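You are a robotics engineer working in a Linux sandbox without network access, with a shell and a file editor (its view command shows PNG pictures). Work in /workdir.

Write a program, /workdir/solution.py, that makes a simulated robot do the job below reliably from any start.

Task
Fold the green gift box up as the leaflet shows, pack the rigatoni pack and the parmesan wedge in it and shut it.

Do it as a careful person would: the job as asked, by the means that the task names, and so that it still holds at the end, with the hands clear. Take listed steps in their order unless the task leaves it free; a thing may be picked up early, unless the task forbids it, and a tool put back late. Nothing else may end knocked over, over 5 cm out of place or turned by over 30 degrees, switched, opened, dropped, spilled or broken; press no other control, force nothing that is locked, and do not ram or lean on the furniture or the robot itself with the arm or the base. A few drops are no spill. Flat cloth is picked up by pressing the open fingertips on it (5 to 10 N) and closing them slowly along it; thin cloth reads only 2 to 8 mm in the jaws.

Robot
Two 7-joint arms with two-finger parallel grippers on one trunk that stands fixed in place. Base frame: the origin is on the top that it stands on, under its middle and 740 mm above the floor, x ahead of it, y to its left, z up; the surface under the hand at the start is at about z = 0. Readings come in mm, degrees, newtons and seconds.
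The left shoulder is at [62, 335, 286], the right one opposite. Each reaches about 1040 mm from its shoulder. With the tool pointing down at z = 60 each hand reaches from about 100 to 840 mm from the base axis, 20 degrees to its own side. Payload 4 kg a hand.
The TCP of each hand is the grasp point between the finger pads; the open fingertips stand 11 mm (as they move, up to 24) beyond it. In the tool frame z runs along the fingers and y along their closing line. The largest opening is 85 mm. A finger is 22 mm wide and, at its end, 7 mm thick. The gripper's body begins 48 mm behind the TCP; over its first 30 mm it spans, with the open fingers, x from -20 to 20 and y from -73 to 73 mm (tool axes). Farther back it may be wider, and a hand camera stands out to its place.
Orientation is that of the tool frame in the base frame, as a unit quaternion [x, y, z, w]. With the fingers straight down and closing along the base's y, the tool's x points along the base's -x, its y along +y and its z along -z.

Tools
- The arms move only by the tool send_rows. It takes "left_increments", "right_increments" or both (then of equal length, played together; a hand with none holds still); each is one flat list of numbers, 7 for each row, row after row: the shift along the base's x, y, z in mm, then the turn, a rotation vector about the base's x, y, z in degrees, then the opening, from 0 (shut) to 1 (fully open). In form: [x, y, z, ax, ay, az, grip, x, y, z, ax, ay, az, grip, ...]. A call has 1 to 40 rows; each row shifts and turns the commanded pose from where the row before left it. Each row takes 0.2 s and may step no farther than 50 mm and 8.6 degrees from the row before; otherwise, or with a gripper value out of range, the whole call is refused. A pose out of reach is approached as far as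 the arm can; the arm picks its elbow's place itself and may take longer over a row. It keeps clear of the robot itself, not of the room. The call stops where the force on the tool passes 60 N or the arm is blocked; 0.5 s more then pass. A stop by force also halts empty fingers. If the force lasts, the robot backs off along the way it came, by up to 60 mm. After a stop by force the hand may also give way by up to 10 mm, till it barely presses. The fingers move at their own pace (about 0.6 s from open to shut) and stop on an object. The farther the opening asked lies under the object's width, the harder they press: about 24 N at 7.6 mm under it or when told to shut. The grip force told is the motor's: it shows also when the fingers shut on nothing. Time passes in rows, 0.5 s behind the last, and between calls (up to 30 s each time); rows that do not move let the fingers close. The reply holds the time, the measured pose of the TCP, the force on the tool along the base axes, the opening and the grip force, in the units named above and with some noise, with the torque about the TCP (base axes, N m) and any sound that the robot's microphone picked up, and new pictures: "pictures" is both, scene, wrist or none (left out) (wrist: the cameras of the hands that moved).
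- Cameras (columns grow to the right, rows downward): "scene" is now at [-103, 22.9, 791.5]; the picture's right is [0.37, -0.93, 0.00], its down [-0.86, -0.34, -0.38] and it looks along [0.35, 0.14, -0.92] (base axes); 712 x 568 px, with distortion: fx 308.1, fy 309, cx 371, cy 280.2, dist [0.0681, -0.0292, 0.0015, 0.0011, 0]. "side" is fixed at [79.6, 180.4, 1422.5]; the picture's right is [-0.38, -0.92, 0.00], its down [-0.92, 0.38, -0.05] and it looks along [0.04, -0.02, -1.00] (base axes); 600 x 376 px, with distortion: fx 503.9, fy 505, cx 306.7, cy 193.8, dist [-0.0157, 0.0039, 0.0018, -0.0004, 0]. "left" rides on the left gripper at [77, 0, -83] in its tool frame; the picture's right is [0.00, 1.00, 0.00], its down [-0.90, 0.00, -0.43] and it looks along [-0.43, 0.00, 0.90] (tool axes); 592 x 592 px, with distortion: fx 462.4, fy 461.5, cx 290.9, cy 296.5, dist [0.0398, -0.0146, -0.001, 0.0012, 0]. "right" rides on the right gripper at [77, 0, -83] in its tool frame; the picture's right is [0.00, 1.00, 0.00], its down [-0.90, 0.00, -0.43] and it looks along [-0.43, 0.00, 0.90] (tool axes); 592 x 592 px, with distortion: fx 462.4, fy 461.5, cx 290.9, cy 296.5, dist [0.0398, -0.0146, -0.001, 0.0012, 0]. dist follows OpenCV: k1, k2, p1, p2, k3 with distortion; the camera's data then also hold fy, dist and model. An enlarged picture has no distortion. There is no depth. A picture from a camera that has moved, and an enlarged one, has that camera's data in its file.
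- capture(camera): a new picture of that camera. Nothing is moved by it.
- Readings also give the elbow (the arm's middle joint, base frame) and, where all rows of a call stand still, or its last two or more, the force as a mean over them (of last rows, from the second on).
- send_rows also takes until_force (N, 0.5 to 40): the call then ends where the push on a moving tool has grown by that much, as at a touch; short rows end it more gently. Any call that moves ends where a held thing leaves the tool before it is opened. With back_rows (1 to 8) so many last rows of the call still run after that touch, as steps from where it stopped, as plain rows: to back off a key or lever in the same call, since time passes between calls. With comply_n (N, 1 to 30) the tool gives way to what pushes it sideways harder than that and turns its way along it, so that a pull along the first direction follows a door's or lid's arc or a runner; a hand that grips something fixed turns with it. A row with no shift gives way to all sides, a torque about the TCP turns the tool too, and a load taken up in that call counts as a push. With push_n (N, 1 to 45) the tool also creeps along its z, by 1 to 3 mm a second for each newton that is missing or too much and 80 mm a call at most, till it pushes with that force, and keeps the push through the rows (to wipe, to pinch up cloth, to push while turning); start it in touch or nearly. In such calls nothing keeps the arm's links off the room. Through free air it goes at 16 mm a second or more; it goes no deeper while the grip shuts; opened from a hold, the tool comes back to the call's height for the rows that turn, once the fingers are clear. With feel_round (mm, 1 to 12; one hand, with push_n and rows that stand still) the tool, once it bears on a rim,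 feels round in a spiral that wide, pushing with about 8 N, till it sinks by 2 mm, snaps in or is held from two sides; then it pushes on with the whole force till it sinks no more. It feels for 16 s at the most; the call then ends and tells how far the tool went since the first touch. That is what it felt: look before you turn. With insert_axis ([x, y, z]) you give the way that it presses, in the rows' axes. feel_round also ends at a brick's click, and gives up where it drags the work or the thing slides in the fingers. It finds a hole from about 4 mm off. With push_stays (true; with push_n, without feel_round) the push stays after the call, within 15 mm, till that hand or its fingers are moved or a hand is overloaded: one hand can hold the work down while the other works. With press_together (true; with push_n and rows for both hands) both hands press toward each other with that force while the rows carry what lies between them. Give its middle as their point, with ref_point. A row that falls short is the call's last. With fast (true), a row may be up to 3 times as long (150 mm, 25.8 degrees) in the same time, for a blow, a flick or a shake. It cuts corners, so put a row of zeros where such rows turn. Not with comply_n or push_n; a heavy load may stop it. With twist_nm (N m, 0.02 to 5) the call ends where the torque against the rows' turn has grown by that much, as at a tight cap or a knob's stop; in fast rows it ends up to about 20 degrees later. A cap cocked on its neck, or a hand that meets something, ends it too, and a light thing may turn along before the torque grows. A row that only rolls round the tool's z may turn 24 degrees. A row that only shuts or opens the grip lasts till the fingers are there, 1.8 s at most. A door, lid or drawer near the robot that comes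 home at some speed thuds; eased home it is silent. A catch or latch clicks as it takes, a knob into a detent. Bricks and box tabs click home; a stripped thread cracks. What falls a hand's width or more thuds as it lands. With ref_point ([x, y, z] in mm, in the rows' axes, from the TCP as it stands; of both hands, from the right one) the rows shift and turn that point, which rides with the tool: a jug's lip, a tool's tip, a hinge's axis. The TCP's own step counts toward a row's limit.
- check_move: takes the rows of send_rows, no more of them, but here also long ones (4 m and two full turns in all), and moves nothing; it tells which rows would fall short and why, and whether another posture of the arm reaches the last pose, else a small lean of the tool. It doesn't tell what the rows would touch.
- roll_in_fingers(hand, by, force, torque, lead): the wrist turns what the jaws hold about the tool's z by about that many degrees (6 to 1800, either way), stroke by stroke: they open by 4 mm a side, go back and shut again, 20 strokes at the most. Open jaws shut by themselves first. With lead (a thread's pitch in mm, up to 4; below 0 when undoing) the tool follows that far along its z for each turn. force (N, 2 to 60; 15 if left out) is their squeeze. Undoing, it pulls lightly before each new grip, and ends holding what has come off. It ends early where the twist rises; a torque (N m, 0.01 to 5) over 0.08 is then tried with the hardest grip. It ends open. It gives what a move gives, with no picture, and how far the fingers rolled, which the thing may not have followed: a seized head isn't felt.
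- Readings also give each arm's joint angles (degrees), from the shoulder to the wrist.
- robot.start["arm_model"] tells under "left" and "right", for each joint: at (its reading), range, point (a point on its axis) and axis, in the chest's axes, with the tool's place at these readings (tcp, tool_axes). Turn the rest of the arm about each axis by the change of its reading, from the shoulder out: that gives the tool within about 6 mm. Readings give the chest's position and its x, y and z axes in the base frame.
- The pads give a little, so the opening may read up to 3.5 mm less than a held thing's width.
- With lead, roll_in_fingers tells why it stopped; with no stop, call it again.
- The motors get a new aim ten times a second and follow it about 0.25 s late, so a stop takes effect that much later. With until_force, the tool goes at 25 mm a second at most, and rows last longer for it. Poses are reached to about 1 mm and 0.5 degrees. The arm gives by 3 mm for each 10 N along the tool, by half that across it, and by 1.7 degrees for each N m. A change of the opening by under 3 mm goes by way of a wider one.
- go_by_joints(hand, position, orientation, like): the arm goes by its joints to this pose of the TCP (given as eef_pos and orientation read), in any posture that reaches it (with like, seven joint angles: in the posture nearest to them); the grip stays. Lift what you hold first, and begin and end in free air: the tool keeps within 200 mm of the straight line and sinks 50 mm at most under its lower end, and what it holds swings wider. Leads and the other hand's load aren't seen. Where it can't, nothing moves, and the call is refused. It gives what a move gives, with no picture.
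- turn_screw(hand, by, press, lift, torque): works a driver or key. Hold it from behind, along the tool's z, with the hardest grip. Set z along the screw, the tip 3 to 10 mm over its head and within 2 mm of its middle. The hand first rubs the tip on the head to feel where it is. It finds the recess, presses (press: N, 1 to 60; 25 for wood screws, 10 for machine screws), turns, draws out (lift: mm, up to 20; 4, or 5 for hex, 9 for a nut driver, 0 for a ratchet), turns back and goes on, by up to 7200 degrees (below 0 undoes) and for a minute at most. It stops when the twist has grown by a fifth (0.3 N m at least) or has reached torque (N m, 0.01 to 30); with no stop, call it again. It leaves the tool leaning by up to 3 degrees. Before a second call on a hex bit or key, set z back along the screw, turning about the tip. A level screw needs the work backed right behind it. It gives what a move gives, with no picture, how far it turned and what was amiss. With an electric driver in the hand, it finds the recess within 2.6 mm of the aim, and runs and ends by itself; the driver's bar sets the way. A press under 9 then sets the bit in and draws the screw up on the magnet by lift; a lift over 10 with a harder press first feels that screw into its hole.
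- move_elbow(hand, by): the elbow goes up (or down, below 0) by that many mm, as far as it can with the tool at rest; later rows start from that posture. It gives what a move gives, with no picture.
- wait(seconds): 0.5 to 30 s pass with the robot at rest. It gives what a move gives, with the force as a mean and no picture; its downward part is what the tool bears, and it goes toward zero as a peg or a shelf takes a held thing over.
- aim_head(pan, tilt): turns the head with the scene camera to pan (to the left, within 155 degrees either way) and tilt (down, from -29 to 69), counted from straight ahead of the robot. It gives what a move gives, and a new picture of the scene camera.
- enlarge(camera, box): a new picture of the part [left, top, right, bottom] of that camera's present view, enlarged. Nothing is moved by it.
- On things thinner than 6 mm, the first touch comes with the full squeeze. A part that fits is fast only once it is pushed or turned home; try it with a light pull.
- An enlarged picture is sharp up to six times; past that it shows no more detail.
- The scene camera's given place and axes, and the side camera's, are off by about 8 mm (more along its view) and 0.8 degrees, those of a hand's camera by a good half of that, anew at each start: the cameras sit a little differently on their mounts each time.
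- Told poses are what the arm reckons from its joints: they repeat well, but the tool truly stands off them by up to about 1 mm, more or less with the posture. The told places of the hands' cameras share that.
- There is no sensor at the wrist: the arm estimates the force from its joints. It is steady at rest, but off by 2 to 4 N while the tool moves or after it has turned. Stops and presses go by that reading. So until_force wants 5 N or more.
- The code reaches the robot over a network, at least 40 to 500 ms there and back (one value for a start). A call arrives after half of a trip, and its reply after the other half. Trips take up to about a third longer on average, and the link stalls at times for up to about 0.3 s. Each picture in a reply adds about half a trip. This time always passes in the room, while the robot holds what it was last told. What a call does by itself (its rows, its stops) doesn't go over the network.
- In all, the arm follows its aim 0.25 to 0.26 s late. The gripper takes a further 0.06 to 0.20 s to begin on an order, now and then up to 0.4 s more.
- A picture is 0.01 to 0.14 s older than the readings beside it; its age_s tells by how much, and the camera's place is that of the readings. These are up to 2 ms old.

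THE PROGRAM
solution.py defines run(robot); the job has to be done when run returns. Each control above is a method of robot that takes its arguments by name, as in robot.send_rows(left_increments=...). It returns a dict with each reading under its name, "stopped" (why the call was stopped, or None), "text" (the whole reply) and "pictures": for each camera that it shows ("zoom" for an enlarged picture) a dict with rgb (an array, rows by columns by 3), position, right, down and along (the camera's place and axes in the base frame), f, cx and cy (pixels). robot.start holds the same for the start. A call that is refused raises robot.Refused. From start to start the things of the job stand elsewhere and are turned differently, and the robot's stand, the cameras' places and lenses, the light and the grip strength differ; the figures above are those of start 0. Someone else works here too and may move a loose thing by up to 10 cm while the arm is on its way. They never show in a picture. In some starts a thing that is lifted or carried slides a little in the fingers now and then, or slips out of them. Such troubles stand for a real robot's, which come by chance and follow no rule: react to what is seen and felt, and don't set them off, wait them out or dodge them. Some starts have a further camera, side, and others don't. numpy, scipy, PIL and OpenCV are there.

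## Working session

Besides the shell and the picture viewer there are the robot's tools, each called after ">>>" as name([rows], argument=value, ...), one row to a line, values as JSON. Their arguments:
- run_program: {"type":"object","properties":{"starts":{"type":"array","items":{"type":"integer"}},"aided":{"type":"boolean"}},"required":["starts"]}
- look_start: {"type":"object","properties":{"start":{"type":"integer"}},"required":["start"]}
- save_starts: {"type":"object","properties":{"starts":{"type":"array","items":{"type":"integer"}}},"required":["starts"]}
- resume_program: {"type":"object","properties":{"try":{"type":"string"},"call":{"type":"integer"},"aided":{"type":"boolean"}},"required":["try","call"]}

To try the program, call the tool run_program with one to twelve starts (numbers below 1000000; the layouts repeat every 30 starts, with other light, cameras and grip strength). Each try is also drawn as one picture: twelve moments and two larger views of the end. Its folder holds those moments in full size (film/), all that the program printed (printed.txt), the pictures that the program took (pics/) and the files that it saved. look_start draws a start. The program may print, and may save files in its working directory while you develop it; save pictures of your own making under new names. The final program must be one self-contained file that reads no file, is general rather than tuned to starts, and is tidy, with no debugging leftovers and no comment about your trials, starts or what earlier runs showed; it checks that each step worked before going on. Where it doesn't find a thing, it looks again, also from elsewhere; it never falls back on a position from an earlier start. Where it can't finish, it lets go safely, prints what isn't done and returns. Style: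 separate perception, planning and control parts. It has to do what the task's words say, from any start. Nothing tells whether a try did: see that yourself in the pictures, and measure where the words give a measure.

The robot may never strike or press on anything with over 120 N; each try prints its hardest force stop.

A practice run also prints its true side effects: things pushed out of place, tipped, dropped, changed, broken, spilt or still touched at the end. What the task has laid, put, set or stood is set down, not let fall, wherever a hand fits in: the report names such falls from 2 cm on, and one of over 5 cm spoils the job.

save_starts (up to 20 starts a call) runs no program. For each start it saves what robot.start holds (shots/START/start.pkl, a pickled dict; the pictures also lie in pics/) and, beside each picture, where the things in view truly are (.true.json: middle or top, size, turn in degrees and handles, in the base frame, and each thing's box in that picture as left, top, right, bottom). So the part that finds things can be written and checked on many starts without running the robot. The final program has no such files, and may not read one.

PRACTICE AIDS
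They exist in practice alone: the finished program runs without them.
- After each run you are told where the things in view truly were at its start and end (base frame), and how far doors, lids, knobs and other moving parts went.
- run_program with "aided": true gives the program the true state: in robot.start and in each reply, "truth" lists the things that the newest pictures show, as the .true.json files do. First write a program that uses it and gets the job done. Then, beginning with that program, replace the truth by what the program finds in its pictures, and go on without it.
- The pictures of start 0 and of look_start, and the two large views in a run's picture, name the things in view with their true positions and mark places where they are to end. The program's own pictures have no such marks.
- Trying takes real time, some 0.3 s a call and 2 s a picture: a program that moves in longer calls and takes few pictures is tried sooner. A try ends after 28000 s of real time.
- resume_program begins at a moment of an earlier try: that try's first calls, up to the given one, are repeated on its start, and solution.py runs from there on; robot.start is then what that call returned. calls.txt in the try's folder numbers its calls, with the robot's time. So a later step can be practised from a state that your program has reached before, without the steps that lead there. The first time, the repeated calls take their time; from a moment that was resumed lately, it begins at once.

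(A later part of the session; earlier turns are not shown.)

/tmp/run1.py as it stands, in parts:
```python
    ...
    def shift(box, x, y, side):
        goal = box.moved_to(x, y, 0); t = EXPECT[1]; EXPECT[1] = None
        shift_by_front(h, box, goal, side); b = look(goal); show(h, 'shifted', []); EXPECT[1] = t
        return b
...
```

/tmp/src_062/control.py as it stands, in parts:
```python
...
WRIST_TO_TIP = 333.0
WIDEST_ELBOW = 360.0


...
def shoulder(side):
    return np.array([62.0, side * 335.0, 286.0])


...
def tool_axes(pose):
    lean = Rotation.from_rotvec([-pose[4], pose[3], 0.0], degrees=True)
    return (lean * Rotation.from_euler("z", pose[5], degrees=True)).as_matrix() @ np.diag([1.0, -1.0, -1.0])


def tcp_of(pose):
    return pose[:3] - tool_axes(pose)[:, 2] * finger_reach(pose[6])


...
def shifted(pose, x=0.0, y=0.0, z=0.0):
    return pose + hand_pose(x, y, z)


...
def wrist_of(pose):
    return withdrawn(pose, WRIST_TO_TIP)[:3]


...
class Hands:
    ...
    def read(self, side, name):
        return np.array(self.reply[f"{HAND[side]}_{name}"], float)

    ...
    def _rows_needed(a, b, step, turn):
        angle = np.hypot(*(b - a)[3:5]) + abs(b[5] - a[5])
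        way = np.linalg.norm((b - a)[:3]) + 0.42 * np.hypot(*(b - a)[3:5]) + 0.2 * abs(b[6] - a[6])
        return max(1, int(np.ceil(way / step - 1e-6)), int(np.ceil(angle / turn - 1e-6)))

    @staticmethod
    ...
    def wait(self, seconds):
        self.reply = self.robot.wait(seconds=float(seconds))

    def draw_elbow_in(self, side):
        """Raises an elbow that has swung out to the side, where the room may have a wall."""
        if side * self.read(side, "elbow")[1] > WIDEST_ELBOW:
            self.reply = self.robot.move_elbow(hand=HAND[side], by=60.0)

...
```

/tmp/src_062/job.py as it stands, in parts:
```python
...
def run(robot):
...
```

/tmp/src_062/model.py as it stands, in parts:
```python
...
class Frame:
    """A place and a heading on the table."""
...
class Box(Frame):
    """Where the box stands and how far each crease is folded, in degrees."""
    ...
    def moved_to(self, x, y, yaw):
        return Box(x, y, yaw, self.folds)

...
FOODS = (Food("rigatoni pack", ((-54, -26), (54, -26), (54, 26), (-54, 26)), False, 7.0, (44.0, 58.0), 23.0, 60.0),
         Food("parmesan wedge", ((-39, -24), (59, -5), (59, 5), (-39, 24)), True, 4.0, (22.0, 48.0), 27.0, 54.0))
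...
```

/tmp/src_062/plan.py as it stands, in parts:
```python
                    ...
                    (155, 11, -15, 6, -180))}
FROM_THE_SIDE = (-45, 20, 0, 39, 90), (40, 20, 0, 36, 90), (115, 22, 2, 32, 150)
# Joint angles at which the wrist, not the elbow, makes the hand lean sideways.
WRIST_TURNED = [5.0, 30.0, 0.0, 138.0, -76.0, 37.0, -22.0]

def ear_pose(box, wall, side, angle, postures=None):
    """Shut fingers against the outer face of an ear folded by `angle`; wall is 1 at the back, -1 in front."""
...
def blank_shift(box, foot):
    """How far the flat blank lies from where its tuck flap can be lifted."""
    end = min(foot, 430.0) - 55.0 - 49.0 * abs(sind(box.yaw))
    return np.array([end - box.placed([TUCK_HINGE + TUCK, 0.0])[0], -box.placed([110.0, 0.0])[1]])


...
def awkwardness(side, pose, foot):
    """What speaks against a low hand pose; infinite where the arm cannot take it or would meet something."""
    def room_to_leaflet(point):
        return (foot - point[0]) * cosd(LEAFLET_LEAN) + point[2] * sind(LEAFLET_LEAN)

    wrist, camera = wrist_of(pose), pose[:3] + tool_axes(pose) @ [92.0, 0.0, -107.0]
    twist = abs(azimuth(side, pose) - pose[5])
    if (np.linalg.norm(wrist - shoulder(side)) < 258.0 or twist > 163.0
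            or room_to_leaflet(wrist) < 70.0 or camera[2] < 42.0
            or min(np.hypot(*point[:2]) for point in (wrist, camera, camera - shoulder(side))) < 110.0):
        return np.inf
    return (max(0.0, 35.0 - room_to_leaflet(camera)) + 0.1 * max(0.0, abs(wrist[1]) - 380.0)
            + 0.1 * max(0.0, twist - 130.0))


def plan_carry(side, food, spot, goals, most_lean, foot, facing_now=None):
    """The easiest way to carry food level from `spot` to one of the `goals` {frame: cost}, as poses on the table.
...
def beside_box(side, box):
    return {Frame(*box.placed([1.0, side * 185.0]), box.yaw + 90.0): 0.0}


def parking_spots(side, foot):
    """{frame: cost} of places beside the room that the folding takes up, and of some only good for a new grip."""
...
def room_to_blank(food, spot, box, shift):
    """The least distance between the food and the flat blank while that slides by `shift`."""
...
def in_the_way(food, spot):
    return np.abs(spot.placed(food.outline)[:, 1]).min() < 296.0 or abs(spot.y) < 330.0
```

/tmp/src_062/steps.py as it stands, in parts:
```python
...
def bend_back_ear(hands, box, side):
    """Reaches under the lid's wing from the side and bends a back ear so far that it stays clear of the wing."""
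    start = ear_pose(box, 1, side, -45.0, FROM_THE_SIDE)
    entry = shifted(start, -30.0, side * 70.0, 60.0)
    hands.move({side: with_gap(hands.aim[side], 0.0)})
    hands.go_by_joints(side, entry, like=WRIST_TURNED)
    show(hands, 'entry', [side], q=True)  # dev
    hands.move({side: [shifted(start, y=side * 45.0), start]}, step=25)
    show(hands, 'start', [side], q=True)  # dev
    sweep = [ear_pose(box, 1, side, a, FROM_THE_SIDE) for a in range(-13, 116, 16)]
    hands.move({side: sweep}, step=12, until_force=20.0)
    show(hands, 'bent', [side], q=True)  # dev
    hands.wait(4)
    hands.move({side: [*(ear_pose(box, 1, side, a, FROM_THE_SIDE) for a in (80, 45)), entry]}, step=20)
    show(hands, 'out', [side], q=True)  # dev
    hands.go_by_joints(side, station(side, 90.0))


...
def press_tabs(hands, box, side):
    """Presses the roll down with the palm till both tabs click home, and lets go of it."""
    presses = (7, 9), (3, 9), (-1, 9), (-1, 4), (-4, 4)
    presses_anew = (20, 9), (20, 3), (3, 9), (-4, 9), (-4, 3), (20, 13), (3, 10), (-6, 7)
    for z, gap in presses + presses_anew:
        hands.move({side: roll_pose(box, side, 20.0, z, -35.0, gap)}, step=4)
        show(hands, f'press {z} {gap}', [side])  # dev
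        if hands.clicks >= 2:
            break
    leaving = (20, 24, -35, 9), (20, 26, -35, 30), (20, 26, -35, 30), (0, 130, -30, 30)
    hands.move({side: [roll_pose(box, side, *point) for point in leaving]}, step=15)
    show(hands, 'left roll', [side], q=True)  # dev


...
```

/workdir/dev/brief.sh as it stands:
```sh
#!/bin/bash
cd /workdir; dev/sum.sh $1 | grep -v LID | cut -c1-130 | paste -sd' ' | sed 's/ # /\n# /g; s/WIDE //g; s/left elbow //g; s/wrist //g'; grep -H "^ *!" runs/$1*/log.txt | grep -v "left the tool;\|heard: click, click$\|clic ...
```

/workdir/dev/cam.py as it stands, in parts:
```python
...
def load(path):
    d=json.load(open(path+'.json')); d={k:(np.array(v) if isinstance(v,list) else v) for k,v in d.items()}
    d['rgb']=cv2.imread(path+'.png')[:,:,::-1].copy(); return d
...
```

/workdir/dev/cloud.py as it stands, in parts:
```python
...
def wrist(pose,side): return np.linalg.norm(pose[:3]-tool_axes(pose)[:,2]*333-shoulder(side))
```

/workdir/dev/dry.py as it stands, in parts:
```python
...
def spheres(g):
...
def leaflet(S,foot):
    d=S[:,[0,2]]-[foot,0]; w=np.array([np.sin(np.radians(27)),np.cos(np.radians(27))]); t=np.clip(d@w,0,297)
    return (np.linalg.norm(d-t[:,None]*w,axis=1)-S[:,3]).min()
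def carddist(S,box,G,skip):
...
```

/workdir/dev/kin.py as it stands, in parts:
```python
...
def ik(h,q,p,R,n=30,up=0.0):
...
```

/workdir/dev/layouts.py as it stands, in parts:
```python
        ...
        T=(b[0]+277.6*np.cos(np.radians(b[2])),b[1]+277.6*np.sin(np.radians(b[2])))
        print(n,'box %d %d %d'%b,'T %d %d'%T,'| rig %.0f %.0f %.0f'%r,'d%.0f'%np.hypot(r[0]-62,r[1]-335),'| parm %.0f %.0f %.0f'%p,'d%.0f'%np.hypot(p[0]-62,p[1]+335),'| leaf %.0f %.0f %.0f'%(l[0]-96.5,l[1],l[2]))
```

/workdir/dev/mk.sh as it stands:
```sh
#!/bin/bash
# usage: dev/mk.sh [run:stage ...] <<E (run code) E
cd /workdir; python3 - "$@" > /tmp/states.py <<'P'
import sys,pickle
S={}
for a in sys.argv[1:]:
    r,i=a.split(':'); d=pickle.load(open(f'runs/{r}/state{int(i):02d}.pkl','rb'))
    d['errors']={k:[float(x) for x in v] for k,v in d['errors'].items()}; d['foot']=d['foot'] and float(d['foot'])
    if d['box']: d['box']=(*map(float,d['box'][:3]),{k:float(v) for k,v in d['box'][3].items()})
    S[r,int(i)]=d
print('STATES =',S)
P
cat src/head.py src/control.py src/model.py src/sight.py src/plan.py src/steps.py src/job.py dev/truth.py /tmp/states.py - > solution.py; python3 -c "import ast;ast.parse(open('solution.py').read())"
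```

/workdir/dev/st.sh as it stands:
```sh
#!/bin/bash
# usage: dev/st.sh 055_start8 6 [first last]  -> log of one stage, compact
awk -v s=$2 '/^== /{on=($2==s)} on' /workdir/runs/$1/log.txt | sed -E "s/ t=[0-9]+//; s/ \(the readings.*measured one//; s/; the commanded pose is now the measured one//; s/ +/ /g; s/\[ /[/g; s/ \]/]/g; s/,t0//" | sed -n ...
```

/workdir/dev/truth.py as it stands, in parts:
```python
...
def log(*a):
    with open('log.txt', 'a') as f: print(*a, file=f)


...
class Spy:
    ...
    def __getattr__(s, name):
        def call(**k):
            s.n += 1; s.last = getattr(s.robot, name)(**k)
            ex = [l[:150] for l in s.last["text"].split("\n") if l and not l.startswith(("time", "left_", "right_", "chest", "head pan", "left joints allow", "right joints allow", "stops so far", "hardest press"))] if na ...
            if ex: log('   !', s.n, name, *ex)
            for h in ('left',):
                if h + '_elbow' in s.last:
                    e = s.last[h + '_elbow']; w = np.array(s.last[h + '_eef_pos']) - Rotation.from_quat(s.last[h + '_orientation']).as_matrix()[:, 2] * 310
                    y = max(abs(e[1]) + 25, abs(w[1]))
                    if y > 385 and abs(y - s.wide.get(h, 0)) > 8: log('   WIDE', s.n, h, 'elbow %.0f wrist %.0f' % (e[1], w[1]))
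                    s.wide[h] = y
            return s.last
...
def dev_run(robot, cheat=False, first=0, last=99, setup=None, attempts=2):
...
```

```bash
cd /workdir; W=200 dev/st.sh 057_start5 13; W=200 dev/st.sh 057_start27 13; grep -n "" runs/057_start5/calls.txt | sed -n 1,5p | cut -c1-300; ls runs/057_start5 | head -50 | paste -sd' '
```

```text
== 13 pack the rigatoni pack call 277
 LOOK 21 call 284 true 299.4 1.6 -0.3 err 0.5 -0.6 0.2 share 0.77 L -18/-20
 RIM front 90.0 0.86
 FOOD rigatoni pack ('left', 'scene', 'right') [294.8 346.6 0.8] (array([-0.8, 0.4]), 1)
 FOOD rigatoni pack ['left'] [294.5 346.8 0.8] (array([-0.5, 0.2]), 1)
 FOOD rigatoni pack ['left'] [295.3 346.9 1.] (array([-1.3, 0.1]), 1)
grip rigatoni pack |l e=[0.4 -0. 3.8] F=[3 0 -3] w=54.0 q=[-1 30 4 140 -7 15 10] ey=338 | 299.4,1.6,-0.3 L-20 T13
carried |l e=[0.5 -0. 4.] F=[-3 2 -2] w=54.0 q=[40 28 20 139 -48 18 -67] ey=206 | 299.1,1.6,-0.6 
 LOOK 22 call 299 true 299.1 1.6 -0.6 err 0.9 -0.5 0.5 share 0.76
in |l e=[0.7 0.8 3.6] F=[2 -3 0] w=54.0 q=[71 35 28 118 -38 32 -105] ey=102 | 299.3,1.5,-0.4 
 WIDE 305 left elbow 364 wrist 211
 LOOK 23 call 306 true 304.0 2.4 -0.6 err 0.8 -0.7 0.1 share 0.79 L -19/-20
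== 13 pack the rigatoni pack call 277
 LOOK 20 call 284 true 299.4 2.4 -0.3 err 1.5 -0.2 0.1 share 0.73 L -14/-17
 RIM front 90.0 0.87
 FOOD rigatoni pack ('left', 'scene', 'right') [330.2 347. -0.4] (array([-2.2, 1.]), 0)
 FOOD rigatoni pack ['left'] [330.2 347.6 0.1] (array([-2.2, 0.4]), 0)
 FOOD rigatoni pack ['left'] [330. 347.5 -0.1] (array([-2. , 0.5]), 0)
grip rigatoni pack |l e=[0.9 -0.2 3.8] F=[0 -2 0] w=54.0 q=[-2 30 3 139 -10 10 14] ey=341 | 299.4,2.4,-0.3 L-17 T17
carried |l e=[0.5 -0.3 3.7] F=[0 0 1] w=54.0 q=[55 30 33 137 -45 22 -73] ey=158 | 299.2,2.4,-0.5 
 LOOK 21 call 299 true 299.2 2.4 -0.5 err 1.7 -0.2 0.2 share 0.75
in |l e=[1. -0.3 3.4] F=[0 -2 0] w=54.0 q=[81 39 40 114 -38 41 -107] ey=65 | 299.3,2.4,-0.4 
 WIDE 305 left elbow 385 wrist 210
 LOOK 22 call 306 true 305.0 2.6 -0.6 err 1.3 -0.0 0.2 share 0.73 L -16/-18
1:1 1.5 s aim_head
2:2 4.5 s send_rows
3:3 15.2 s go_by_joints
4:4 20.9 s send_rows
5:5 28.6 s go_by_joints
calls.txt film film.png log.txt look00.pkl look01.pkl look02.pkl look03.pkl look04.pkl look05.pkl look06.pkl look07.pkl look08.pkl look09.pkl look10.pkl look11.pkl look12.pkl look13.pkl look14.pkl look15.pkl look16.pkl look17.pkl look18.pkl look19.pkl look20.pkl look21.pkl look22.pkl look23.pkl look24.pkl look25.pkl look26.pkl look27.pkl look28.pkl look29.pkl look30.pkl look31.pkl look32.pkl look33.pkl look34.pkl look35.pkl look36.pkl look37.pkl look38.pkl pics printed.txt solution.py state00.pkl state01.pkl state02.pkl state03.pkl
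```

```bash
cd /workdir; sed -n 296,308p runs/057_start27/calls.txt; diff <(sed -n '/^def lower_into_box/,/^def drag/p' runs/057_start27/solution.py) <(sed -n '/^def lower_into_box/,/^def drag/p' src/steps.py); W=200 dev/st.sh 058_start43 0; grep -h "q=" runs/062_start*/log.txt | grep -o "^[a-zA-Z0-9 ]* t=[0-9]* |l.*ey=[0-9]*" | sed -E 's/ t=[0-9]+ .l[^|]*ey=([0-9]+).*/ \1/' | awk '{v=$NF; $NF=""; if(v>m[$0])m[$0]=v} END{for(k in m) print m[k],k}' | sort -rn | head -20
```

```text
296 763.8 s send_rows
297 764.8 s send_rows
298 769.1 s send_rows
299 769.3 s enlarge
300 772.5 s send_rows
301 775.2 s send_rows
302 776.4 s send_rows
303 777.8 s send_rows
304 779.6 s send_rows
305 782.1 s send_rows
306 782.2 s enlarge
307 783.4 s send_rows
308 789.2 s go_by_joints
14a15,16
>     hands.move({side: at_height(hands.aim[side], 200.0)})
>     hands.go_by_joints(side, station(side, 0.0))
== 0 find the blank call 1
 WIDE 2 left elbow 426 wrist 209
 LOOK 0 call 8 true 122.9 89.0 3.0 err 11.7 -7.7 -0.5 share 0.72
 FOOT 418 true 408 y 54 yaw 2
522 grip rigatoni pack 
373 carried 
348 over 
338 wall top 
335 out 
335 hook 
334 entry 
310 hooked 
292 start 
284 bent 
265 upright 
252 hold 
240 I free 
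164 left roll 
137 in 
122 ear 152 
32 astride 
ey= in t=835 |l e=[-0.1 -0.8 3.1] F=[ 0 0 -1] w=54.3 q=[ 93 54 57 100 -37 62 -113] 
```

```bash
cd /workdir; for f in runs/05[678]_start*/log.txt runs/06*_start*/log.txt; do awk -v f=$f '/^== /{s=$2} /^grip rig/{g=$0} /^carried.*ey=/{ if (s==1||s==4) {match(g,/q=\[[^]]*\] ey=[0-9-]*/); a=substr(g,RSTART,RLENGTH); match($0,/q=\[[^]]*\] ey=[0-9-]*/); print f,s,a,"->",substr($0,RSTART,RLENGTH)} }' $f; done | sed 's/runs.//; s/.log.txt//; s/  */ /g'; cat dev/kin.py
```

```text
056_start18 1 q=[ 4 43 11 141 -44 37 13] ey=317 -> q=[ 10 44 18 117 -10 56 15] ey=287
056_start20 4 q=[-40 44 45 142 -62 50 25] ey=524 -> q=[ 18 38 29 129 -19 44 27] ey=257
056_start26 4 q=[ 34 32 0 133 -1 15 130] ey=213 -> q=[ -9 27 -2 139 3 14 150] ey=364
056_start27 1 q=[ 35 30 0 141 10 14 14] ey=213 -> q=[ 1 29 6 133 -7 23 11] ey=333
056_start28 1 q=[ 38 40 -1 109 1 31 146] ey=171 -> q=[ -8 27 0 138 0 14 152] ey=360
056_start5 1 q=[ 55 33 -8 134 21 24 3] ey=147 -> q=[ -1 29 3 134 -2 26 6] ey=340
056_start8 4 q=[ 38 48 21 142 22 26 -162] ey=141 -> q=[ 31 46 23 125 0 49 -155] ey=180
056_start9 1 q=[ 40 34 -16 141 14 22 -28] ey=186 -> q=[-10 32 -8 129 9 34 -6] ey=373
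057_start1 4 q=[ 18 31 13 139 -17 16 40] ey=269 -> q=[ 10 29 19 135 -18 23 43] ey=298
057_start18 1 q=[ 4 43 11 141 -44 37 13] ey=314 -> q=[ 10 42 18 124 -10 51 16] ey=285
057_start27 1 q=[ 35 30 0 140 8 14 15] ey=212 -> q=[ 2 29 7 133 -7 23 11] ey=329
057_start4 4 q=[ 13 30 0 140 1 10 -30] ey=288 -> q=[-10 27 -7 138 11 15 -7] ey=367
057_start5 1 q=[ 54 33 -9 134 22 24 3] ey=148 -> q=[ -1 29 3 135 -2 26 6] ey=340
057_start6 1 q=[ 19 30 7 139 -19 11 18] ey=265 -> q=[ 4 27 10 139 -18 15 23] ey=323
057_start7 4 q=[-32 40 33 139 -41 40 28] ey=478 -> q=[ 13 39 22 120 -14 48 20] ey=274
057_start8 4 q=[ 38 47 20 142 24 26 -164] ey=145 -> q=[ 29 46 22 121 1 52 -155] ey=186
058_start43 4 q=[ 9 30 9 142 -29 9 -60] ey=301 -> q=[ -8 27 -5 138 10 14 -6] ey=364
058_start45 4 q=[ 16 34 3 126 -5 20 71] ey=273 -> q=[ 5 27 14 139 -25 16 52] ey=319
058_start46 4 q=[ 15 30 -2 141 3 14 -7] ey=281 -> q=[ -5 29 -1 133 2 23 3] ey=353
058_start47 1 q=[ 22 34 -2 141 -24 24 -8] ey=245 -> q=[ 3 33 9 132 -5 36 10] ey=323
058_start55 1 q=[ 42 32 -3 134 13 19 18] ey=185 -> q=[ 2 29 7 133 -7 23 12] ey=330
058_start56 1 q=[ 29 36 2 119 -3 25 138] ey=214 -> q=[ -7 27 1 139 -2 14 154] ey=358
058_start58 1 q=[ 38 40 -2 108 2 31 145] ey=168 -> q=[ -6 27 2 138 -2 14 154] ey=354
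062_start68 4 q=[ 38 48 22 142 22 25 -161] ey=142 -> q=[ 30 45 21 124 2 49 -157] ey=187
062_start69 1 q=[ 46 35 -7 137 0 28 -13] ey=160 -> q=[ 0 33 5 132 -2 35 6] ey=335
062_start73 4 q=[ -1 30 4 142 -41 11 -43] ey=338 -> q=[ -5 29 3 134 -7 22 -6] ey=354
062_start74 4 q=[ -2 34 5 125 -9 21 96] ey=344 -> q=[ 4 27 15 140 -26 15 70] ey=322
062_start80 4 q=[-39 44 46 142 -62 51 25] ey=522 -> q=[ 18 38 30 129 -20 44 28] ey=254
062_start88 1 q=[ 30 41 -12 108 14 32 134] ey=197 -> q=[-11 27 -6 138 10 14 142] ey=373
import pickle,numpy as np
from scipy.spatial.transform import Rotation as Rot
S=pickle.load(open('/workdir/shots/4/start.pkl','rb'))
AM=S['arm_model']; CH=np.array(S['chest position'])
def rod(a,t):
    K=np.array([[0,-a[2],a[1]],[a[2],0,-a[0]],[-a[1],a[0],0]]); return np.eye(3)+np.sin(t)*K+(1-np.cos(t))*K@K
def fk(h,q):
    m=AM[h]; R=np.eye(3); t=np.zeros(3); P=[];Ax=[]
    for a,p,at,x in zip(m['axis'],m['point'],m['at'],q):
        a=np.array(a)/np.linalg.norm(a); p=np.array(p)+CH
        P.append(R@p+t); Ax.append(R@a)
        r=rod(a,np.radians(x-at)); t=t+R@(p-r@p); R=R@r
    return R@(np.array(m['tcp'])+CH)+t, R@np.array(m['tool_axes']).T, np.array(P), np.array(Ax)
def ik(h,q,p,R,n=30,up=0.0):
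    q=np.array(q,float); lo,hi=np.array(AM[h]['range']).T
    for i in range(n):
        tp,tR,P,Ax=fk(h,q)
        e=np.r_[(p-tp)/300,Rot.from_matrix(R@tR.T).as_rotvec()]
        if np.linalg.norm(e)<1e-4 and (not up or i>n-3): break
        J=np.vstack([np.cross(Ax,tp-P).T/300,Ax.T])
        w=np.ones(7)
        for _ in range(3):
            Jp=(w[:,None]*J.T)@np.linalg.inv(J@(w[:,None]*J.T)+1e-5*np.eye(6))
            dq=Jp@e
            if up: z=np.zeros(7); z[2]=-np.radians(q[2])*up; dq+=(np.eye(7)-Jp@J)@z
            dq*=min(1,0.3/max(np.abs(dq).max(),1e-9))
            qn=q+np.degrees(dq); bad=((qn<lo)|(qn>hi))&(w>0.5)
            if not bad.any(): break
            w[bad]=1e-6
        q=np.clip(qn,lo,hi)
    tp,tR,P,Ax=fk(h,q)
    return q,np.linalg.norm(p-tp),np.degrees(np.linalg.norm(Rot.from_matrix(R@tR.T).as_rotvec())),P
```

```bash
cd /workdir; cat dev/press.sh; for r in 057_start5 057_start27 057_start1 058_start43 058_start45 058_start46; do echo "# $r"; for s in 11 12; do W=150 dev/st.sh $r $s | grep -A3 "^press" | grep -v "!" | cut -c1-130 | grep "^press\|^left roll" | sed -E 's/q=\[[^]]*\] ey=[-0-9]*//'; done; done
```

```text
#!/bin/bash
for d in /workdir/runs/$1*; do r=$(basename $d); for st in 11 12; do echo -n "$r/$st: "; /workdir/dev/st.sh $r $st | grep -E "^(pinch|press)|click" | sed -E 's/ \|[lr] e=\[[^]]*\] F=\[[-0-9]+ [-0-9]+ ([-0-9]+)\] w=([0-9.]+)( q=.* ey=[-0-9]+)? \| [-0-9.,t]+/ F\1 w\2/; s/.*heard.*/CLICK/; s/ [lr][EOI][fb]?-?[0-9]+//g; s/ [LTB]-?[0-9]+//g; s/press //' | paste -sd';'; done; done | awk -F';' -v n=${2:-5} 'NF>n'
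# 057_start5
press 7 |r e=[-0.9 1.3 6.6] F=[0 -3 17] w=9.7 | 300.2,56.0,-0.3,t1 B88 L-15 rS81 rI100
left roll |r e=[-1.6 1.9 -0.2] F=[-1 -1 0] w=30.4  | 301.4,57.4,-0.8,t2 L-16
press 7 |l e=[-0.7 0.3 6.4] F=[-3 2 19] w=9.7 | 307.8,-114.7,1.7 lS81 lI99
left roll |l e=[0.3 -0.4 -0.9] F=[1 -2 0] w=30.4  | 311.1,-114.2,2.7 
# 057_start27
press 7 |r e=[-0. -0.4 6.8] F=[-3 -5 18] w=9.5 | 300.2,55.6,-1.0,t1 B88 L-14 rS81 rI100
left roll |r e=[0.9 1.4 0.5] F=[0 -1 0] w=30.4  | 300.5,56.4,-0.6,t1 L-16
press 7 |l e=[-0.1 2.7 8.5] F=[-2 3 28] w=9.9 | 305.4,-113.3,-0.1,t2 lS60 lI119
press 3 |l e=[-0.2 2.6 11.4] F=[-2 4 34] w=9.9 | 305.2,-113.2,-0.2,t2 L-10 lS69 lI111
press -1 |l e=[-0.4 2.7 13.7] F=[-3 6 42] w=10.3 | 305.1,-113.4,-0.3,t2 lS80 lI101
press -4 |l e=[-0.7 2.4 16.] F=[-3 5 47] w=10.3 | 305.1,-113.4,-0.3,t2 lS82 lI98
left roll |l e=[-0. 1.5 -1.5] F=[2 0 0] w=30.0  | 304.1,-114.2,-0.9,t3 L-15 lI96
# 057_start1
press 7 |r e=[2.1 0.4 6.5] F=[0 -6 18] w=9.6 | 302.1,55.9,-0.8,t1 B88 L-16 rS82 rI98
left roll |r e=[1.4 1.2 -0.5] F=[0 -3 -1] w=30.4  | 302.5,57.0,0.0,t1 
press 7 |l e=[0.7 0.1 6.9] F=[0 2 16] w=9.6 | 306.1,-116.3,1.4,t1 lS80 lI100
left roll |l e=[-0.1 -0.6 -0.5] F=[0 -2 -1] w=30.4  | 303.2,-117.6,-0.3,t3 L-17
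# 058_start43
press 7 9 |r e=[0.8 -0.9 6.7] F=[-3 -2 18] w=9.6 | 303.9,55.4,-0.7,t1 B88 L-14 rS81 rI100
left roll |r e=[0.3 0.3 0.2] F=[0 2 -1] w=30.4  | 301.9,56.2,0.7 
press 7 9 |l e=[-0. 0.7 6.9] F=[-4 4 17] w=9.6 | 311.0,-115.8,1.3 lS77 lI103
press 3 9 |l e=[-0.2 0.4 9.9] F=[-4 4 25] w=9.6 | 310.9,-116.0,1.2 lS81 lI99
left roll |l e=[0.3 0.1 0.2] F=[0 1 -2] w=30.4  | 298.0,-116.6,-4.6 L-14 T19
# 058_start45
press 7 9 |r e=[-0.3 1.2 6.4] F=[-2 -2 18] w=9.4 | 305.9,61.5,-1.2,t1 B86 L-17 rS81 rI100
left roll |r e=[0.6 -0.3 -0.7] F=[1 -1 -1] w=30.4  | 306.9,60.2,-0.5 
press 7 9 |l e=[0.1 1.4 6.7] F=[-1 4 16] w=9.4 | 304.9,-114.1,0.6,t1 lS79 lI101
press 3 9 |l e=[-0.3 0.5 9.6] F=[-4 2 28] w=10.1 | 303.1,-114.6,0.1,t1 L-12 lS86 lI94
left roll |l e=[1.3 0.3 -0.2] F=[-2 -1 -2] w=29.7  | 304.7,-114.2,-0.3,t4 L-16
# 058_start46
press 7 9 |r e=[-0.1 -1.1 6.3] F=[-4 -4 18] w=10.0 | 303.0,53.1,-0.7,t1 L-15 rS81 rI99
left roll |r e=[-0.4 0.6 -0.1] F=[-1 -1 -1] w=30.0  | 302.8,54.4,-0.3,t1 
press 7 9 |l e=[-0.2 1.6 6.2] F=[-3 2 18] w=10.0 | 306.8,-114.2,0.6,t1 lS81 lI99
left roll |l e=[0.1 0.6 -0.7] F=[-2 0 -1] w=29.6  | 308.9,-114.5,1.3 L-20
```

```bash
cd /workdir; for s in 8 9; do W=210 dev/st.sh 062_start68 $s | head -24; done; cat dev/leaf.py; grep -i "leaflet" runs/062_start68/printed.txt | head
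```

```text
== 8 fold the left ears call 171
 RIM left front ear 130.0 0.04
 RIM left back ear 94.0 0.02
 LOOK 10 call 179 seen 271.5 -55.4 -0.3 L -22
 RIM front 90.0 0.87
hold |r e=[0.3 0.6 12.1] F=[-2 -4 30] w=85.5 q=[40 34 -3 138 12 8 126] ey=-183
 LOOK 11 call 185 seen 271.4 -55.5 -0.3
entry |l e=[-0.1 -0.2 0.3] F=[0 -1 0] w=0.0 q=[1 31 -1 138 -77 40 -18] ey=331
 ! 188 send_rows stopped in row 4 (left hand): the force on the tool passed its limit at 60 N (the readings are from after the stop); the commanded pose is now the mea
TROUBLE stopped in row 4 (left hand): the force on the tool passed its limit at 60 N |l e=[0. 0. 0.] F=[1 -2 -1] w=0.0 q=[3 41 -3 134 -88 37 -9] ey=320 |r e=[0. 0. 0.] F=[2 -2 1] w=85.5 q=[39 34 -3 137 13 9 126
 LOOK 12 call 198 seen 271.5 -55.4 -0.2
 RIM left front ear 128.0 0.05
 RIM left back ear 96.0 0.05
hold |r e=[-0.3 0.3 12.] F=[-3 -3 30] w=85.5 q=[42 34 1 138 -2 8 140] ey=-176
 LOOK 13 call 204 seen 271.4 -55.5 -0.3
entry |l e=[0.1 -0.5 0.4] F=[2 -2 1] w=0.0 q=[1 31 -1 138 -77 40 -18] ey=333
start |l e=[0.5 0.8 0.3] F=[2 2 2] w=0.0 q=[9 44 -6 131 -97 34 -7] ey=289
bent |l e=[0.1 0.4 0.4] F=[-3 1 2] w=0.0 q=[12 40 -20 139 -122 19 -55] ey=279
out |l e=[-0.1 0.6 0.2] F=[-1 0 -1] w=0.0 q=[0 31 -2 138 -78 39 -17] ey=335
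ear 152 |l e=[0.7 -0.5 -0.1] F=[1 0 0] w=0.0
ear free |l e=[0.4 -0.2 0.] F=[0 0 0] w=0.0
ear 152 |l e=[0.4 -0.2 0.5] F=[-2 2 2] w=0.0 q=[91 40 41 130 105 -16 13] ey=58
ear free |l e=[-0. 0.4 1.] F=[0 1 0] w=0.0
 LOOK 14 call 226 seen 271.8 -55.1 -0.3 B 78 L -22
== 9 fold the right ears call 226
 RIM right front ear 98.0 0.06
 RIM right back ear 98.0 0.01
 LOOK 15 call 234 seen 264.7 55.6 -0.4 L -24
 RIM front 90.0 0.86
hold |l e=[-0.3 0.4 12.] F=[-2 1 36] w=85.5 q=[40 34 -3 138 14 7 125] ey=182
 LOOK 16 call 240 seen 264.7 55.6 -0.4
entry |r e=[-0.4 -0.1 0.3] F=[-1 1 -1] w=0.0 q=[1 30 -1 140 -79 39 -16] ey=-333
start |r e=[-0.2 -0.1 0.1] F=[1 -1 -1] w=0.0 q=[10 43 -6 133 -101 34 -4] ey=-284
bent |r e=[-0. -0.3 -0.1] F=[0 -3 0] w=0.0 q=[13 40 -20 140 -126 20 -52] ey=-274
out |r e=[-0.6 -0.6 -0.3] F=[0 1 0] w=0.0 q=[0 30 -1 140 -80 39 -16] ey=-334
ear 152 |r e=[0.2 -0.4 0.6] F=[1 0 0] w=0.0
ear free |r e=[-0.6 0.1 0.2] F=[0 1 0] w=0.0
ear 152 |r e=[-0.3 -0.2 0.2] F=[0 0 -1] w=0.0 q=[94 40 43 131 104 -17 12] ey=-55
ear free |r e=[0.5 -0.5 0.4] F=[1 1 -1] w=0.0
 LOOK 17 call 262 seen 265.0 55.1 -0.4 B 78 L -23
 RIM front 82.0 0.92
 RIM right front ear 86.0 0.58
 RIM right back ear 86.0 0.62
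import sys,glob,pickle,re
for r in sorted(glob.glob(f'/workdir/runs/{sys.argv[1]}*')):
    last=None; o=[]
    calls={int(m[1]):int(m[2]) for m in re.finditer(r'(?:LOOK|LID) (\d+) call (\d+)',open(r+'/log.txt').read())}
    for f in sorted(glob.glob(r+'/look*.pkl')):
        d=pickle.load(open(f,'rb')); t={x['name']:x for x in d['truth'] or []}.get('leaflet'); i=int(f[-6:-4])
        if t:
            c=(*t['centre'][:2],t['yaw'])
            if last and max(abs(a-b) for a,b in zip(c,last[0]))>1: o.append(f'{last[0]}@{calls.get(last[1])}->{c}@{calls.get(i)}')
            last=(c,i)
    if o: print(r[-11:],*o)
```

```bash
cd /workdir; cat > /tmp/t1.py <<'E'
import sys; sys.path.insert(0,'dev')
from lib import *
import dry
from kin import ik
box=Box(271,-55,0,dict(back=84,lid=-21,tuck=6,front=88))
def rep(p,tag,q):
    S=dry.spheres(p[6]); R=tool_axes(p); W=np.c_[S[:,:3]@R.T+tcp_of(p),S[:,3]]
    q,e,a,P=ik('left',q,tcp_of(p),R,60)
    c=dry.carddist(W,box,G,['ear','floor','outer','strip','inner'])
    print(tag,'leaf %.0f'%dry.leaflet(W,370),'wrist',wrist_of(p).round(),'r %.0f'%np.linalg.norm(wrist_of(p)-shoulder(1)),'card',min(c,key=c.get),round(min(c.values())),q.round(),round(e,1))
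    return q
for FS,ent,first in ((FROM_THE_SIDE,(-30,70,60),-45),(((-40, 20, -7, 39, 90), (-13,20,-5,38,90),(40, 20, 0, 36, 90), (115, 22, 2, 32, 150)),(5,70,60),-40),(((-40, 20, -9, 39, 90),(40, 20, 0, 36, 90), (115, 22, 2, 32, 150)),(15,70,60),-40)):
    print(FS)
    s=ear_pose(box,1,1,first,FS); q=WRIST_TURNED
    q=rep(shifted(s,*ent),'entry',q); q=rep(shifted(s,y=45),'y45',q); q=rep(s,'start',q)
    for a in (-13,3,19,35,67,115): q=rep(ear_pose(box,1,1,a,FS),str(a),q)
E
python3 /tmp/t1.py; grep -h "Eb" runs/057_start*/log.txt | grep -o "[lr]Eb-[0-9]*" | sort | uniq -c
```

```text
((-45, 20, 0, 39, 90), (40, 20, 0, 36, 90), (115, 22, 2, 32, 150))
entry leaf 42 wrist [334. 323. 339.] r 278 card left wing 39 [  1.  31.   0. 138. -78.  40. -17.] 0.0
y45 leaf -11 wrist [364. 298. 279.] r 305 card left wing 50 [  3.  43.  -4. 134. -92.  36.  -5.] 0.0
start leaf -11 wrist [364. 253. 279.] r 313 card left wing 11 [  9.  44.  -7. 132. -99.  34.  -6.] 0.0
-13 leaf 2 wrist [349. 266. 283.] r 296 card left wing 24 [   8.   43.   -6.  135. -100.   34.   -3.] 0.0
3 leaf 12 wrist [338. 268. 285.] r 284 card left wing 28 [   8.   42.   -5.  137. -102.   34.    0.] 0.0
19 leaf 20 wrist [330. 268. 287.] r 276 card left wing 29 [   9.   42.   -5.  139. -104.   34.    2.] 0.0
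35 leaf 29 wrist [320. 265. 289.] r 267 card left wing 29 [  10.   41.   -4.  140. -107.   34.    4.] 0.0
67 leaf 45 wrist [304. 247. 295.] r 258 card back 29 [  12.   40.   -9.  142. -114.   30.  -15.] 0.0
115 leaf 68 wrist [299. 205. 304.] r 271 card back 25 [  12.   40.  -21.  139. -124.   19.  -53.] 0.0
((-40, 20, -7, 39, 90), (-13, 20, -5, 38, 90), (40, 20, 0, 36, 90), (115, 22, 2, 32, 150))
entry leaf 24 wrist [330. 326. 336.] r 273 card left wing 39 [ -1.  31.  -2. 139. -89.  38.  -5.] 0.0
y45 leaf 1 wrist [325. 301. 276.] r 266 card left wing 54 [   4.   44.   -3.  141. -112.   39.   18.] 0.0
start leaf 1 wrist [325. 256. 276.] r 275 card left wing 12 [  12.   44.   -5.  139. -121.   38.   17.] 0.0
-13 leaf 10 wrist [323. 267. 281.] r 269 card left wing 25 [   9.   43.   -5.  140. -116.   36.   14.] 0.0
3 leaf 18 wrist [320. 269. 284.] r 266 card left wing 28 [   9.   42.   -6.  141. -114.   35.   12.] 0.0
19 leaf 23 wrist [319. 268. 286.] r 266 card left wing 29 [   8.   42.   -7.  141. -112.   33.   10.] 0.0
35 leaf 30 wrist [317. 265. 289.] r 265 card left wing 30 [   8.   42.   -8.  141. -110.   32.    7.] 0.0
67 leaf 45 wrist [304. 247. 295.] r 258 card back 29 [   9.   41.  -13.  142. -117.   28.  -13.] 0.0
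115 leaf 68 wrist [299. 205. 304.] r 271 card back 25 [   9.   41.  -25.  139. -129.   17.  -47.] 0.0
((-40, 20, -9, 39, 90), (40, 20, 0, 36, 90), (115, 22, 2, 32, 150))
entry leaf 18 wrist [330. 326. 335.] r 272 card left wing 42 [ -1.  31.  -2. 139. -93.  38.  -1.] 0.0
y45 leaf 4 wrist [315. 301. 275.] r 255 card left wing 54 [   5.   44.   -2.  143. -117.   42.   23.] 0.0
start leaf 4 wrist [315. 256. 275.] r 265 card left wing 13 [  13.   44.   -4.  141. -126.   40.   22.] 0.0
-13 leaf 12 wrist [317. 266. 281.] r 264 card left wing 25 [  10.   43.   -6.  141. -119.   37.   17.] 0.0
3 leaf 19 wrist [316. 269. 284.] r 262 card left wing 28 [   8.   43.   -7.  141. -117.   35.   15.] 0.0
19 leaf 24 wrist [317. 268. 286.] r 264 card left wing 29 [   7.   42.   -8.  141. -114.   33.   12.] 0.0
35 leaf 30 wrist [317. 265. 289.] r 264 card left wing 30 [   7.   42.   -9.  141. -111.   31.    8.] 0.0
67 leaf 45 wrist [304. 247. 295.] r 258 card back 29 [   8.   41.  -14.  142. -117.   27.  -12.] 0.0
115 leaf 68 wrist [299. 205. 304.] r 271 card back 25 [   8.   41.  -26.  139. -131.   16.  -46.] 0.0
      1 lEb-12
      4 lEb-13
      1 lEb-14
      2 lEb-15
      1 lEb-16
      1 lEb-17
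      1 lEb-18
      1 lEb-20
      1 lEb-27
      4 lEb-28
      1 lEb-29
      1 lEb-30
      1 lEb-32
      1 lEb-33
      1 lEb-34
      1 lEb-36
      1 lEb-40
      2 lEb-6
      4 lEb-7
      5 lEb-8
      1 lEb-9
      1 rEb-12
      4 rEb-13
      1 rEb-14
      2 rEb-15
      1 rEb-16
      1 rEb-17
      1 rEb-18
      1 rEb-20
      1 rEb-27
      4 rEb-28
      1 rEb-29
      1 rEb-30
      1 rEb-32
      1 rEb-33
      1 rEb-34
      1 rEb-36
      1 rEb-40
      1 rEb-6
      5 rEb-7
      5 rEb-8
      1 rEb-9
```

```bash
cd /workdir; cat > /tmp/t2.py <<'E'
import glob,pickle,re
for r in sorted(glob.glob('runs/05[78]_start*')):
    L=open(r+'/log.txt').read()
    m=re.search(r'== 8 .*?LOOK (\d+)',L,re.S)
    if not m: continue
    d=pickle.load(open(f'{r}/look{int(m[1]):02d}.pkl','rb')); f=d['true'][3]
    print(r[-11:],[round(f[k]) for k in ('back','lid','left back ear','right back ear')],end=' | ')
E
python3 /tmp/t2.py
```

```text
/057_start1 [86, -20, -20, -20] | 057_start10 [85, -20, -18, -18] | 057_start11 [85, -20, -14, -14] | 057_start18 [85, -19, -17, -17] | /057_start2 [83, -17, -12, -12] | 057_start27 [84, -18, -13, -13] | /057_start3 [83, -19, -13, -13] | /057_start4 [84, -20, -16, -16] | /057_start5 [84, -20, -15, -15] | /057_start6 [84, -19, -13, -13] | /057_start7 [84, -20, -13, -13] | /057_start8 [85, -18, -14, -14] | 058_start42 [85, -18, -13, -13] | 058_start43 [84, -19, -13, -13] | 058_start45 [84, -20, -13, -13] | 058_start46 [84, -20, -14, -14] | 058_start47 [85, -18, -13, -13] | 058_start49 [84, -18, -13, -13] | 058_start53 [84, -20, -15, -15] | 058_start55 [84, -19, -13, -13] | 058_start56 [84, -19, -13, -13] | 058_start59 [83, -20, -13, -13] | 
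```

```bash
cd /workdir; python3 - <<'E'
import re
def sub(f,a,b):
    s=open(f).read(); assert s.count(a)==1,(f,a,s.count(a)); open(f,'w').write(s.replace(a,b))
sub('src/control.py','''WIDEST_ELBOW = 360.0
''','''# Farther out than this, the arm may come near a wall of the room.
WIDEST_WRIST, WIDEST_ELBOW = 338.0, 360.0
''')
sub('src/control.py','''        return max(1, int(np.ceil(way / step - 1e-6)), int(np.ceil(angle / turn - 1e-6)))
''','''        out_before, out_after = (abs(wrist_of(pose)[1]) for pose in (a, b))
        toward_wall = out_after - out_before if out_after > WIDEST_WRIST else 0.0
        return max(1, int(np.ceil(max(way / step, angle / turn, toward_wall / 7.0) - 1e-6)))
''')
sub('src/control.py','''        """Raises an elbow that has swung out to the side, where the room may have a wall."""''','''        """Raises an elbow that has swung out to the side."""''')
sub('src/plan.py','''    return (max(0.0, 35.0 - room_to_leaflet(camera)) + 0.1 * max(0.0, abs(wrist[1]) - 380.0)
            + 0.1 * max(0.0, twist - 130.0))''','''    return (max(0.0, 35.0 - room_to_leaflet(camera)) + 0.1 * max(0.0, twist - 130.0)
            + np.interp(abs(wrist[1]) - WIDEST_WRIST, [-5.0, 25.0, 400.0], [0.0, 55.0, 90.0]))''')
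sub('src/plan.py','FROM_THE_SIDE = (-45, 20, 0, 39, 90), (40, 20, 0, 36, 90), (115, 22, 2, 32, 150)','FROM_THE_SIDE = (-40, 20, -7, 39, 90), (-13, 20, -5, 38, 90), (40, 20, 0, 36, 90), (115, 22, 2, 32, 150)')
sub('src/plan.py','WRIST_TURNED = [5.0, 30.0, 0.0, 138.0, -76.0, 37.0, -22.0]','WRIST_TURNED = [3.0, 30.0, 0.0, 138.0, -86.0, 37.0, -10.0]')
sub('src/steps.py','''    start = ear_pose(box, 1, side, -45.0, FROM_THE_SIDE)
    entry = shifted(start, -30.0, side * 70.0, 60.0)''','''    start = ear_pose(box, 1, side, FROM_THE_SIDE[0][0], FROM_THE_SIDE)
    entry = shifted(start, 5.0, side * 70.0, 60.0)''')
sub('src/steps.py','''        if hands.clicks >= 2:
            break
''','''        if hands.clicks >= 2 and z < 0:
            hands.wait(3)
            break
''')
E
cat > /tmp/t3.py <<'E'
import sys; sys.path.insert(0,'dev')
from lib import *
import subprocess,re
for l in subprocess.run(['python3','dev/layouts.py'],capture_output=True,text=True).stdout.splitlines():
    v=[float(x) for x in re.findall(r'(?<![a-z\d])-?\d+',l)]
    n=int(v[0]); box=Box(*v[1:4]); foot=v[12]; o=f'{n:2d}'
    for side,food,sp in ((1,FOODS[0],v[6:9]),(-1,FOODS[1],v[9:12])):
        spot=Frame(*sp); shift=blank_shift(box,foot); steps=''
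        def packable(s): return plan_carry(side,food,s,beside_box(side,Frame(min(300,foot-85),0,0)),20.0,foot)
        def lean(p): return np.hypot(*p[0][3:5])
        def desc(p): return f'[l{lean(p):.0f} w{abs(wrist_of(p[0])[1]):.0f}>{abs(wrist_of(p[-1])[1]):.0f} f{p[0][5]:.0f}>{p[-1][5]:.0f} y{abs(p[-1][1]):.0f}]'
        for b,sh,ok in ((box,shift,lambda s: room_to_blank(food,s,box,shift)>min(25,room_to_blank(food,s,box,np.zeros(2))-3)),(box.moved_to(box.x+shift[0],box.y+shift[1],box.yaw),np.zeros(2),lambda s: not in_the_way(food,s) and packable(s) is not None)):
            for k in range(4):
                if ok(spot): break
                goals={g:c for g,c in parking_spots(side,foot).items() if room_to_blank(food,g,b,sh)>25}
                p=plan_carry(side,food,spot,goals,40.0,foot)
                if p is None: steps+=' NONE'; break
                steps+=desc(p); spot=Frame(*p[-1][:2],p[-1][5])
        p=packable(spot); o+=' |'+steps+' pack'+(desc(p) if p else 'NONE')
    print(o)
E
python3 /tmp/t3.py
```

```text
 0 | pack[l10 w499>127 f2>-90 y185] |[l20 w123>297 f35>35 y362] pack[l10 w329>127 f35>90 y185]
 1 |[l10 w276>329 f-30>-35 y362] pack[l10 w329>127 f-35>-90 y185] |[l10 w92>329 f137>35 y362] pack[l10 w329>127 f35>90 y185]
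 2 | pack[l5 w452>156 f54>-90 y185] |[l10 w49>329 f33>35 y362] pack[l10 w329>127 f35>90 y185]
 3 | pack[l5 w391>156 f57>-90 y185] |[l10 w189>329 f117>35 y362] pack[l10 w329>127 f35>90 y185]
 4 |[l10 w284>329 f16>-35 y362] pack[l10 w329>127 f-35>-90 y185] |[l10 w161>329 f100>35 y362] pack[l10 w329>127 f35>90 y185]
 5 |[l10 w68>329 f-86>-35 y362] pack[l10 w329>127 f-35>-90 y185] | pack[l5 w434>156 f-40>90 y185]
 6 |[l10 w253>329 f-14>-35 y362] pack[l10 w329>127 f-35>-90 y185] |[l10 w96>329 f79>35 y362] pack[l10 w329>127 f35>90 y185]
 7 |[l25 w564>348 f73>0 y348] pack[l0 w348>185 f0>-90 y185] |[l10 w107>329 f73>35 y362] pack[l10 w329>127 f35>90 y185]
 8 |[l40 w229>239 f119>145 y362] pack[l15 w313>99 f-35>-90 y185] |[l15 w79>313 f23>35 y362] pack[l10 w329>127 f35>90 y185]
 9 |[l15 w120>327 f-40>-20 y356] pack[l15 w327>99 f-20>-90 y185] |[l10 w299>329 f-8>-145 y362] pack[l10 w329>127 f35>90 y185]
10 | pack[l20 w474>71 f18>-90 y185] |[l10 w110>329 f-31>35 y362] pack[l10 w329>127 f35>90 y185]
11 | pack[l20 w399>71 f138>90 y185] |[l10 w94>329 f35>35 y362] pack[l10 w329>127 f35>90 y185]
12 | pack[l10 w427>127 f80>-90 y185] |[l10 w73>329 f98>35 y362] pack[l10 w329>127 f35>90 y185]
13 |[l10 w260>329 f-93>-35 y362] pack[l10 w329>127 f-35>-90 y185] | pack[l20 w280>71 f49>90 y185]
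14 |[l10 w279>329 f-68>-35 y362] pack[l10 w329>127 f-35>-90 y185] |[l10 w125>329 f-3>35 y362] pack[l10 w329>127 f35>90 y185]
15 |[l10 w193>329 f-79>-35 y362] pack[l10 w329>127 f-35>-90 y185] |[l10 w41>329 f110>35 y362] pack[l10 w329>127 f35>90 y185]
16 |[l10 w249>329 f-13>-35 y362] pack[l10 w329>127 f-35>-90 y185] |[l10 w210>329 f82>35 y362] pack[l10 w329>127 f35>90 y185]
17 |[l20 w224>317 f7>-20 y356] pack[l15 w327>99 f-20>-90 y185] | pack[l10 w375>127 f-35>90 y185]
18 |[l35 w344>252 f38>-35 y362] pack[l15 w313>99 f-35>-90 y185] | pack[l5 w466>156 f11>90 y185]
19 | pack[l15 w549>99 f98>-90 y185] |[l10 w95>329 f8>35 y362] pack[l10 w329>127 f35>90 y185]
20 |[l25 w584>348 f115>-0 y348] pack[l10 w348>127 f0>-90 y185] |[l10 w1>329 f118>35 y362] pack[l10 w329>127 f35>90 y185]
21 | pack[l15 w440>99 f40>90 y185] |[l10 w31>329 f97>35 y362] pack[l10 w329>127 f35>90 y185]
22 | pack[l20 w513>71 f33>-90 y185] |[l40 w260>401 f147>135 y250][l10 w291>329 f-45>35 y362] pack[l10 w329>127 f35>90 y185]
23 | pack[l0 w444>185 f5>90 y185] |[l10 w88>329 f80>35 y362] pack[l10 w329>127 f35>90 y185]
24 | pack[l5 w450>214 f-103>90 y185] |[l10 w54>329 f88>35 y362] pack[l10 w329>127 f35>90 y185]
25 |[l10 w92>329 f-76>-35 y362] pack[l10 w329>127 f-35>-90 y185] |[l10 w267>329 f74>35 y362] pack[l10 w329>127 f35>90 y185]
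26 |[l10 w138>329 f-163>-35 y362] pack[l10 w329>127 f-35>-90 y185] | pack[l20 w352>71 f26>90 y185]
27 |[l10 w152>329 f-59>-35 y362] pack[l10 w329>127 f-35>-90 y185] | pack[l5 w328>156 f-98>-90 y185]
28 |[l10 w63>329 f-186>-35 y362] pack[l10 w329>127 f-35>-90 y185] | pack[l10 w437>127 f-39>90 y185]
29 | pack[l5 w350>156 f12>90 y185] |[l10 w82>329 f1>35 y362] pack[l10 w329>127 f35>90 y185]
```

```bash
cd /workdir; sed -i 's/y = max(abs(e\[1\]) + 25, abs(w\[1\]))/y = max(abs(e[1]) + 35, abs(w[1]))/' dev/truth.py; dev/mk.sh <<'E'
def run(robot): dev_run(robot, attempts=6)
E
```

```text
(no output)
```

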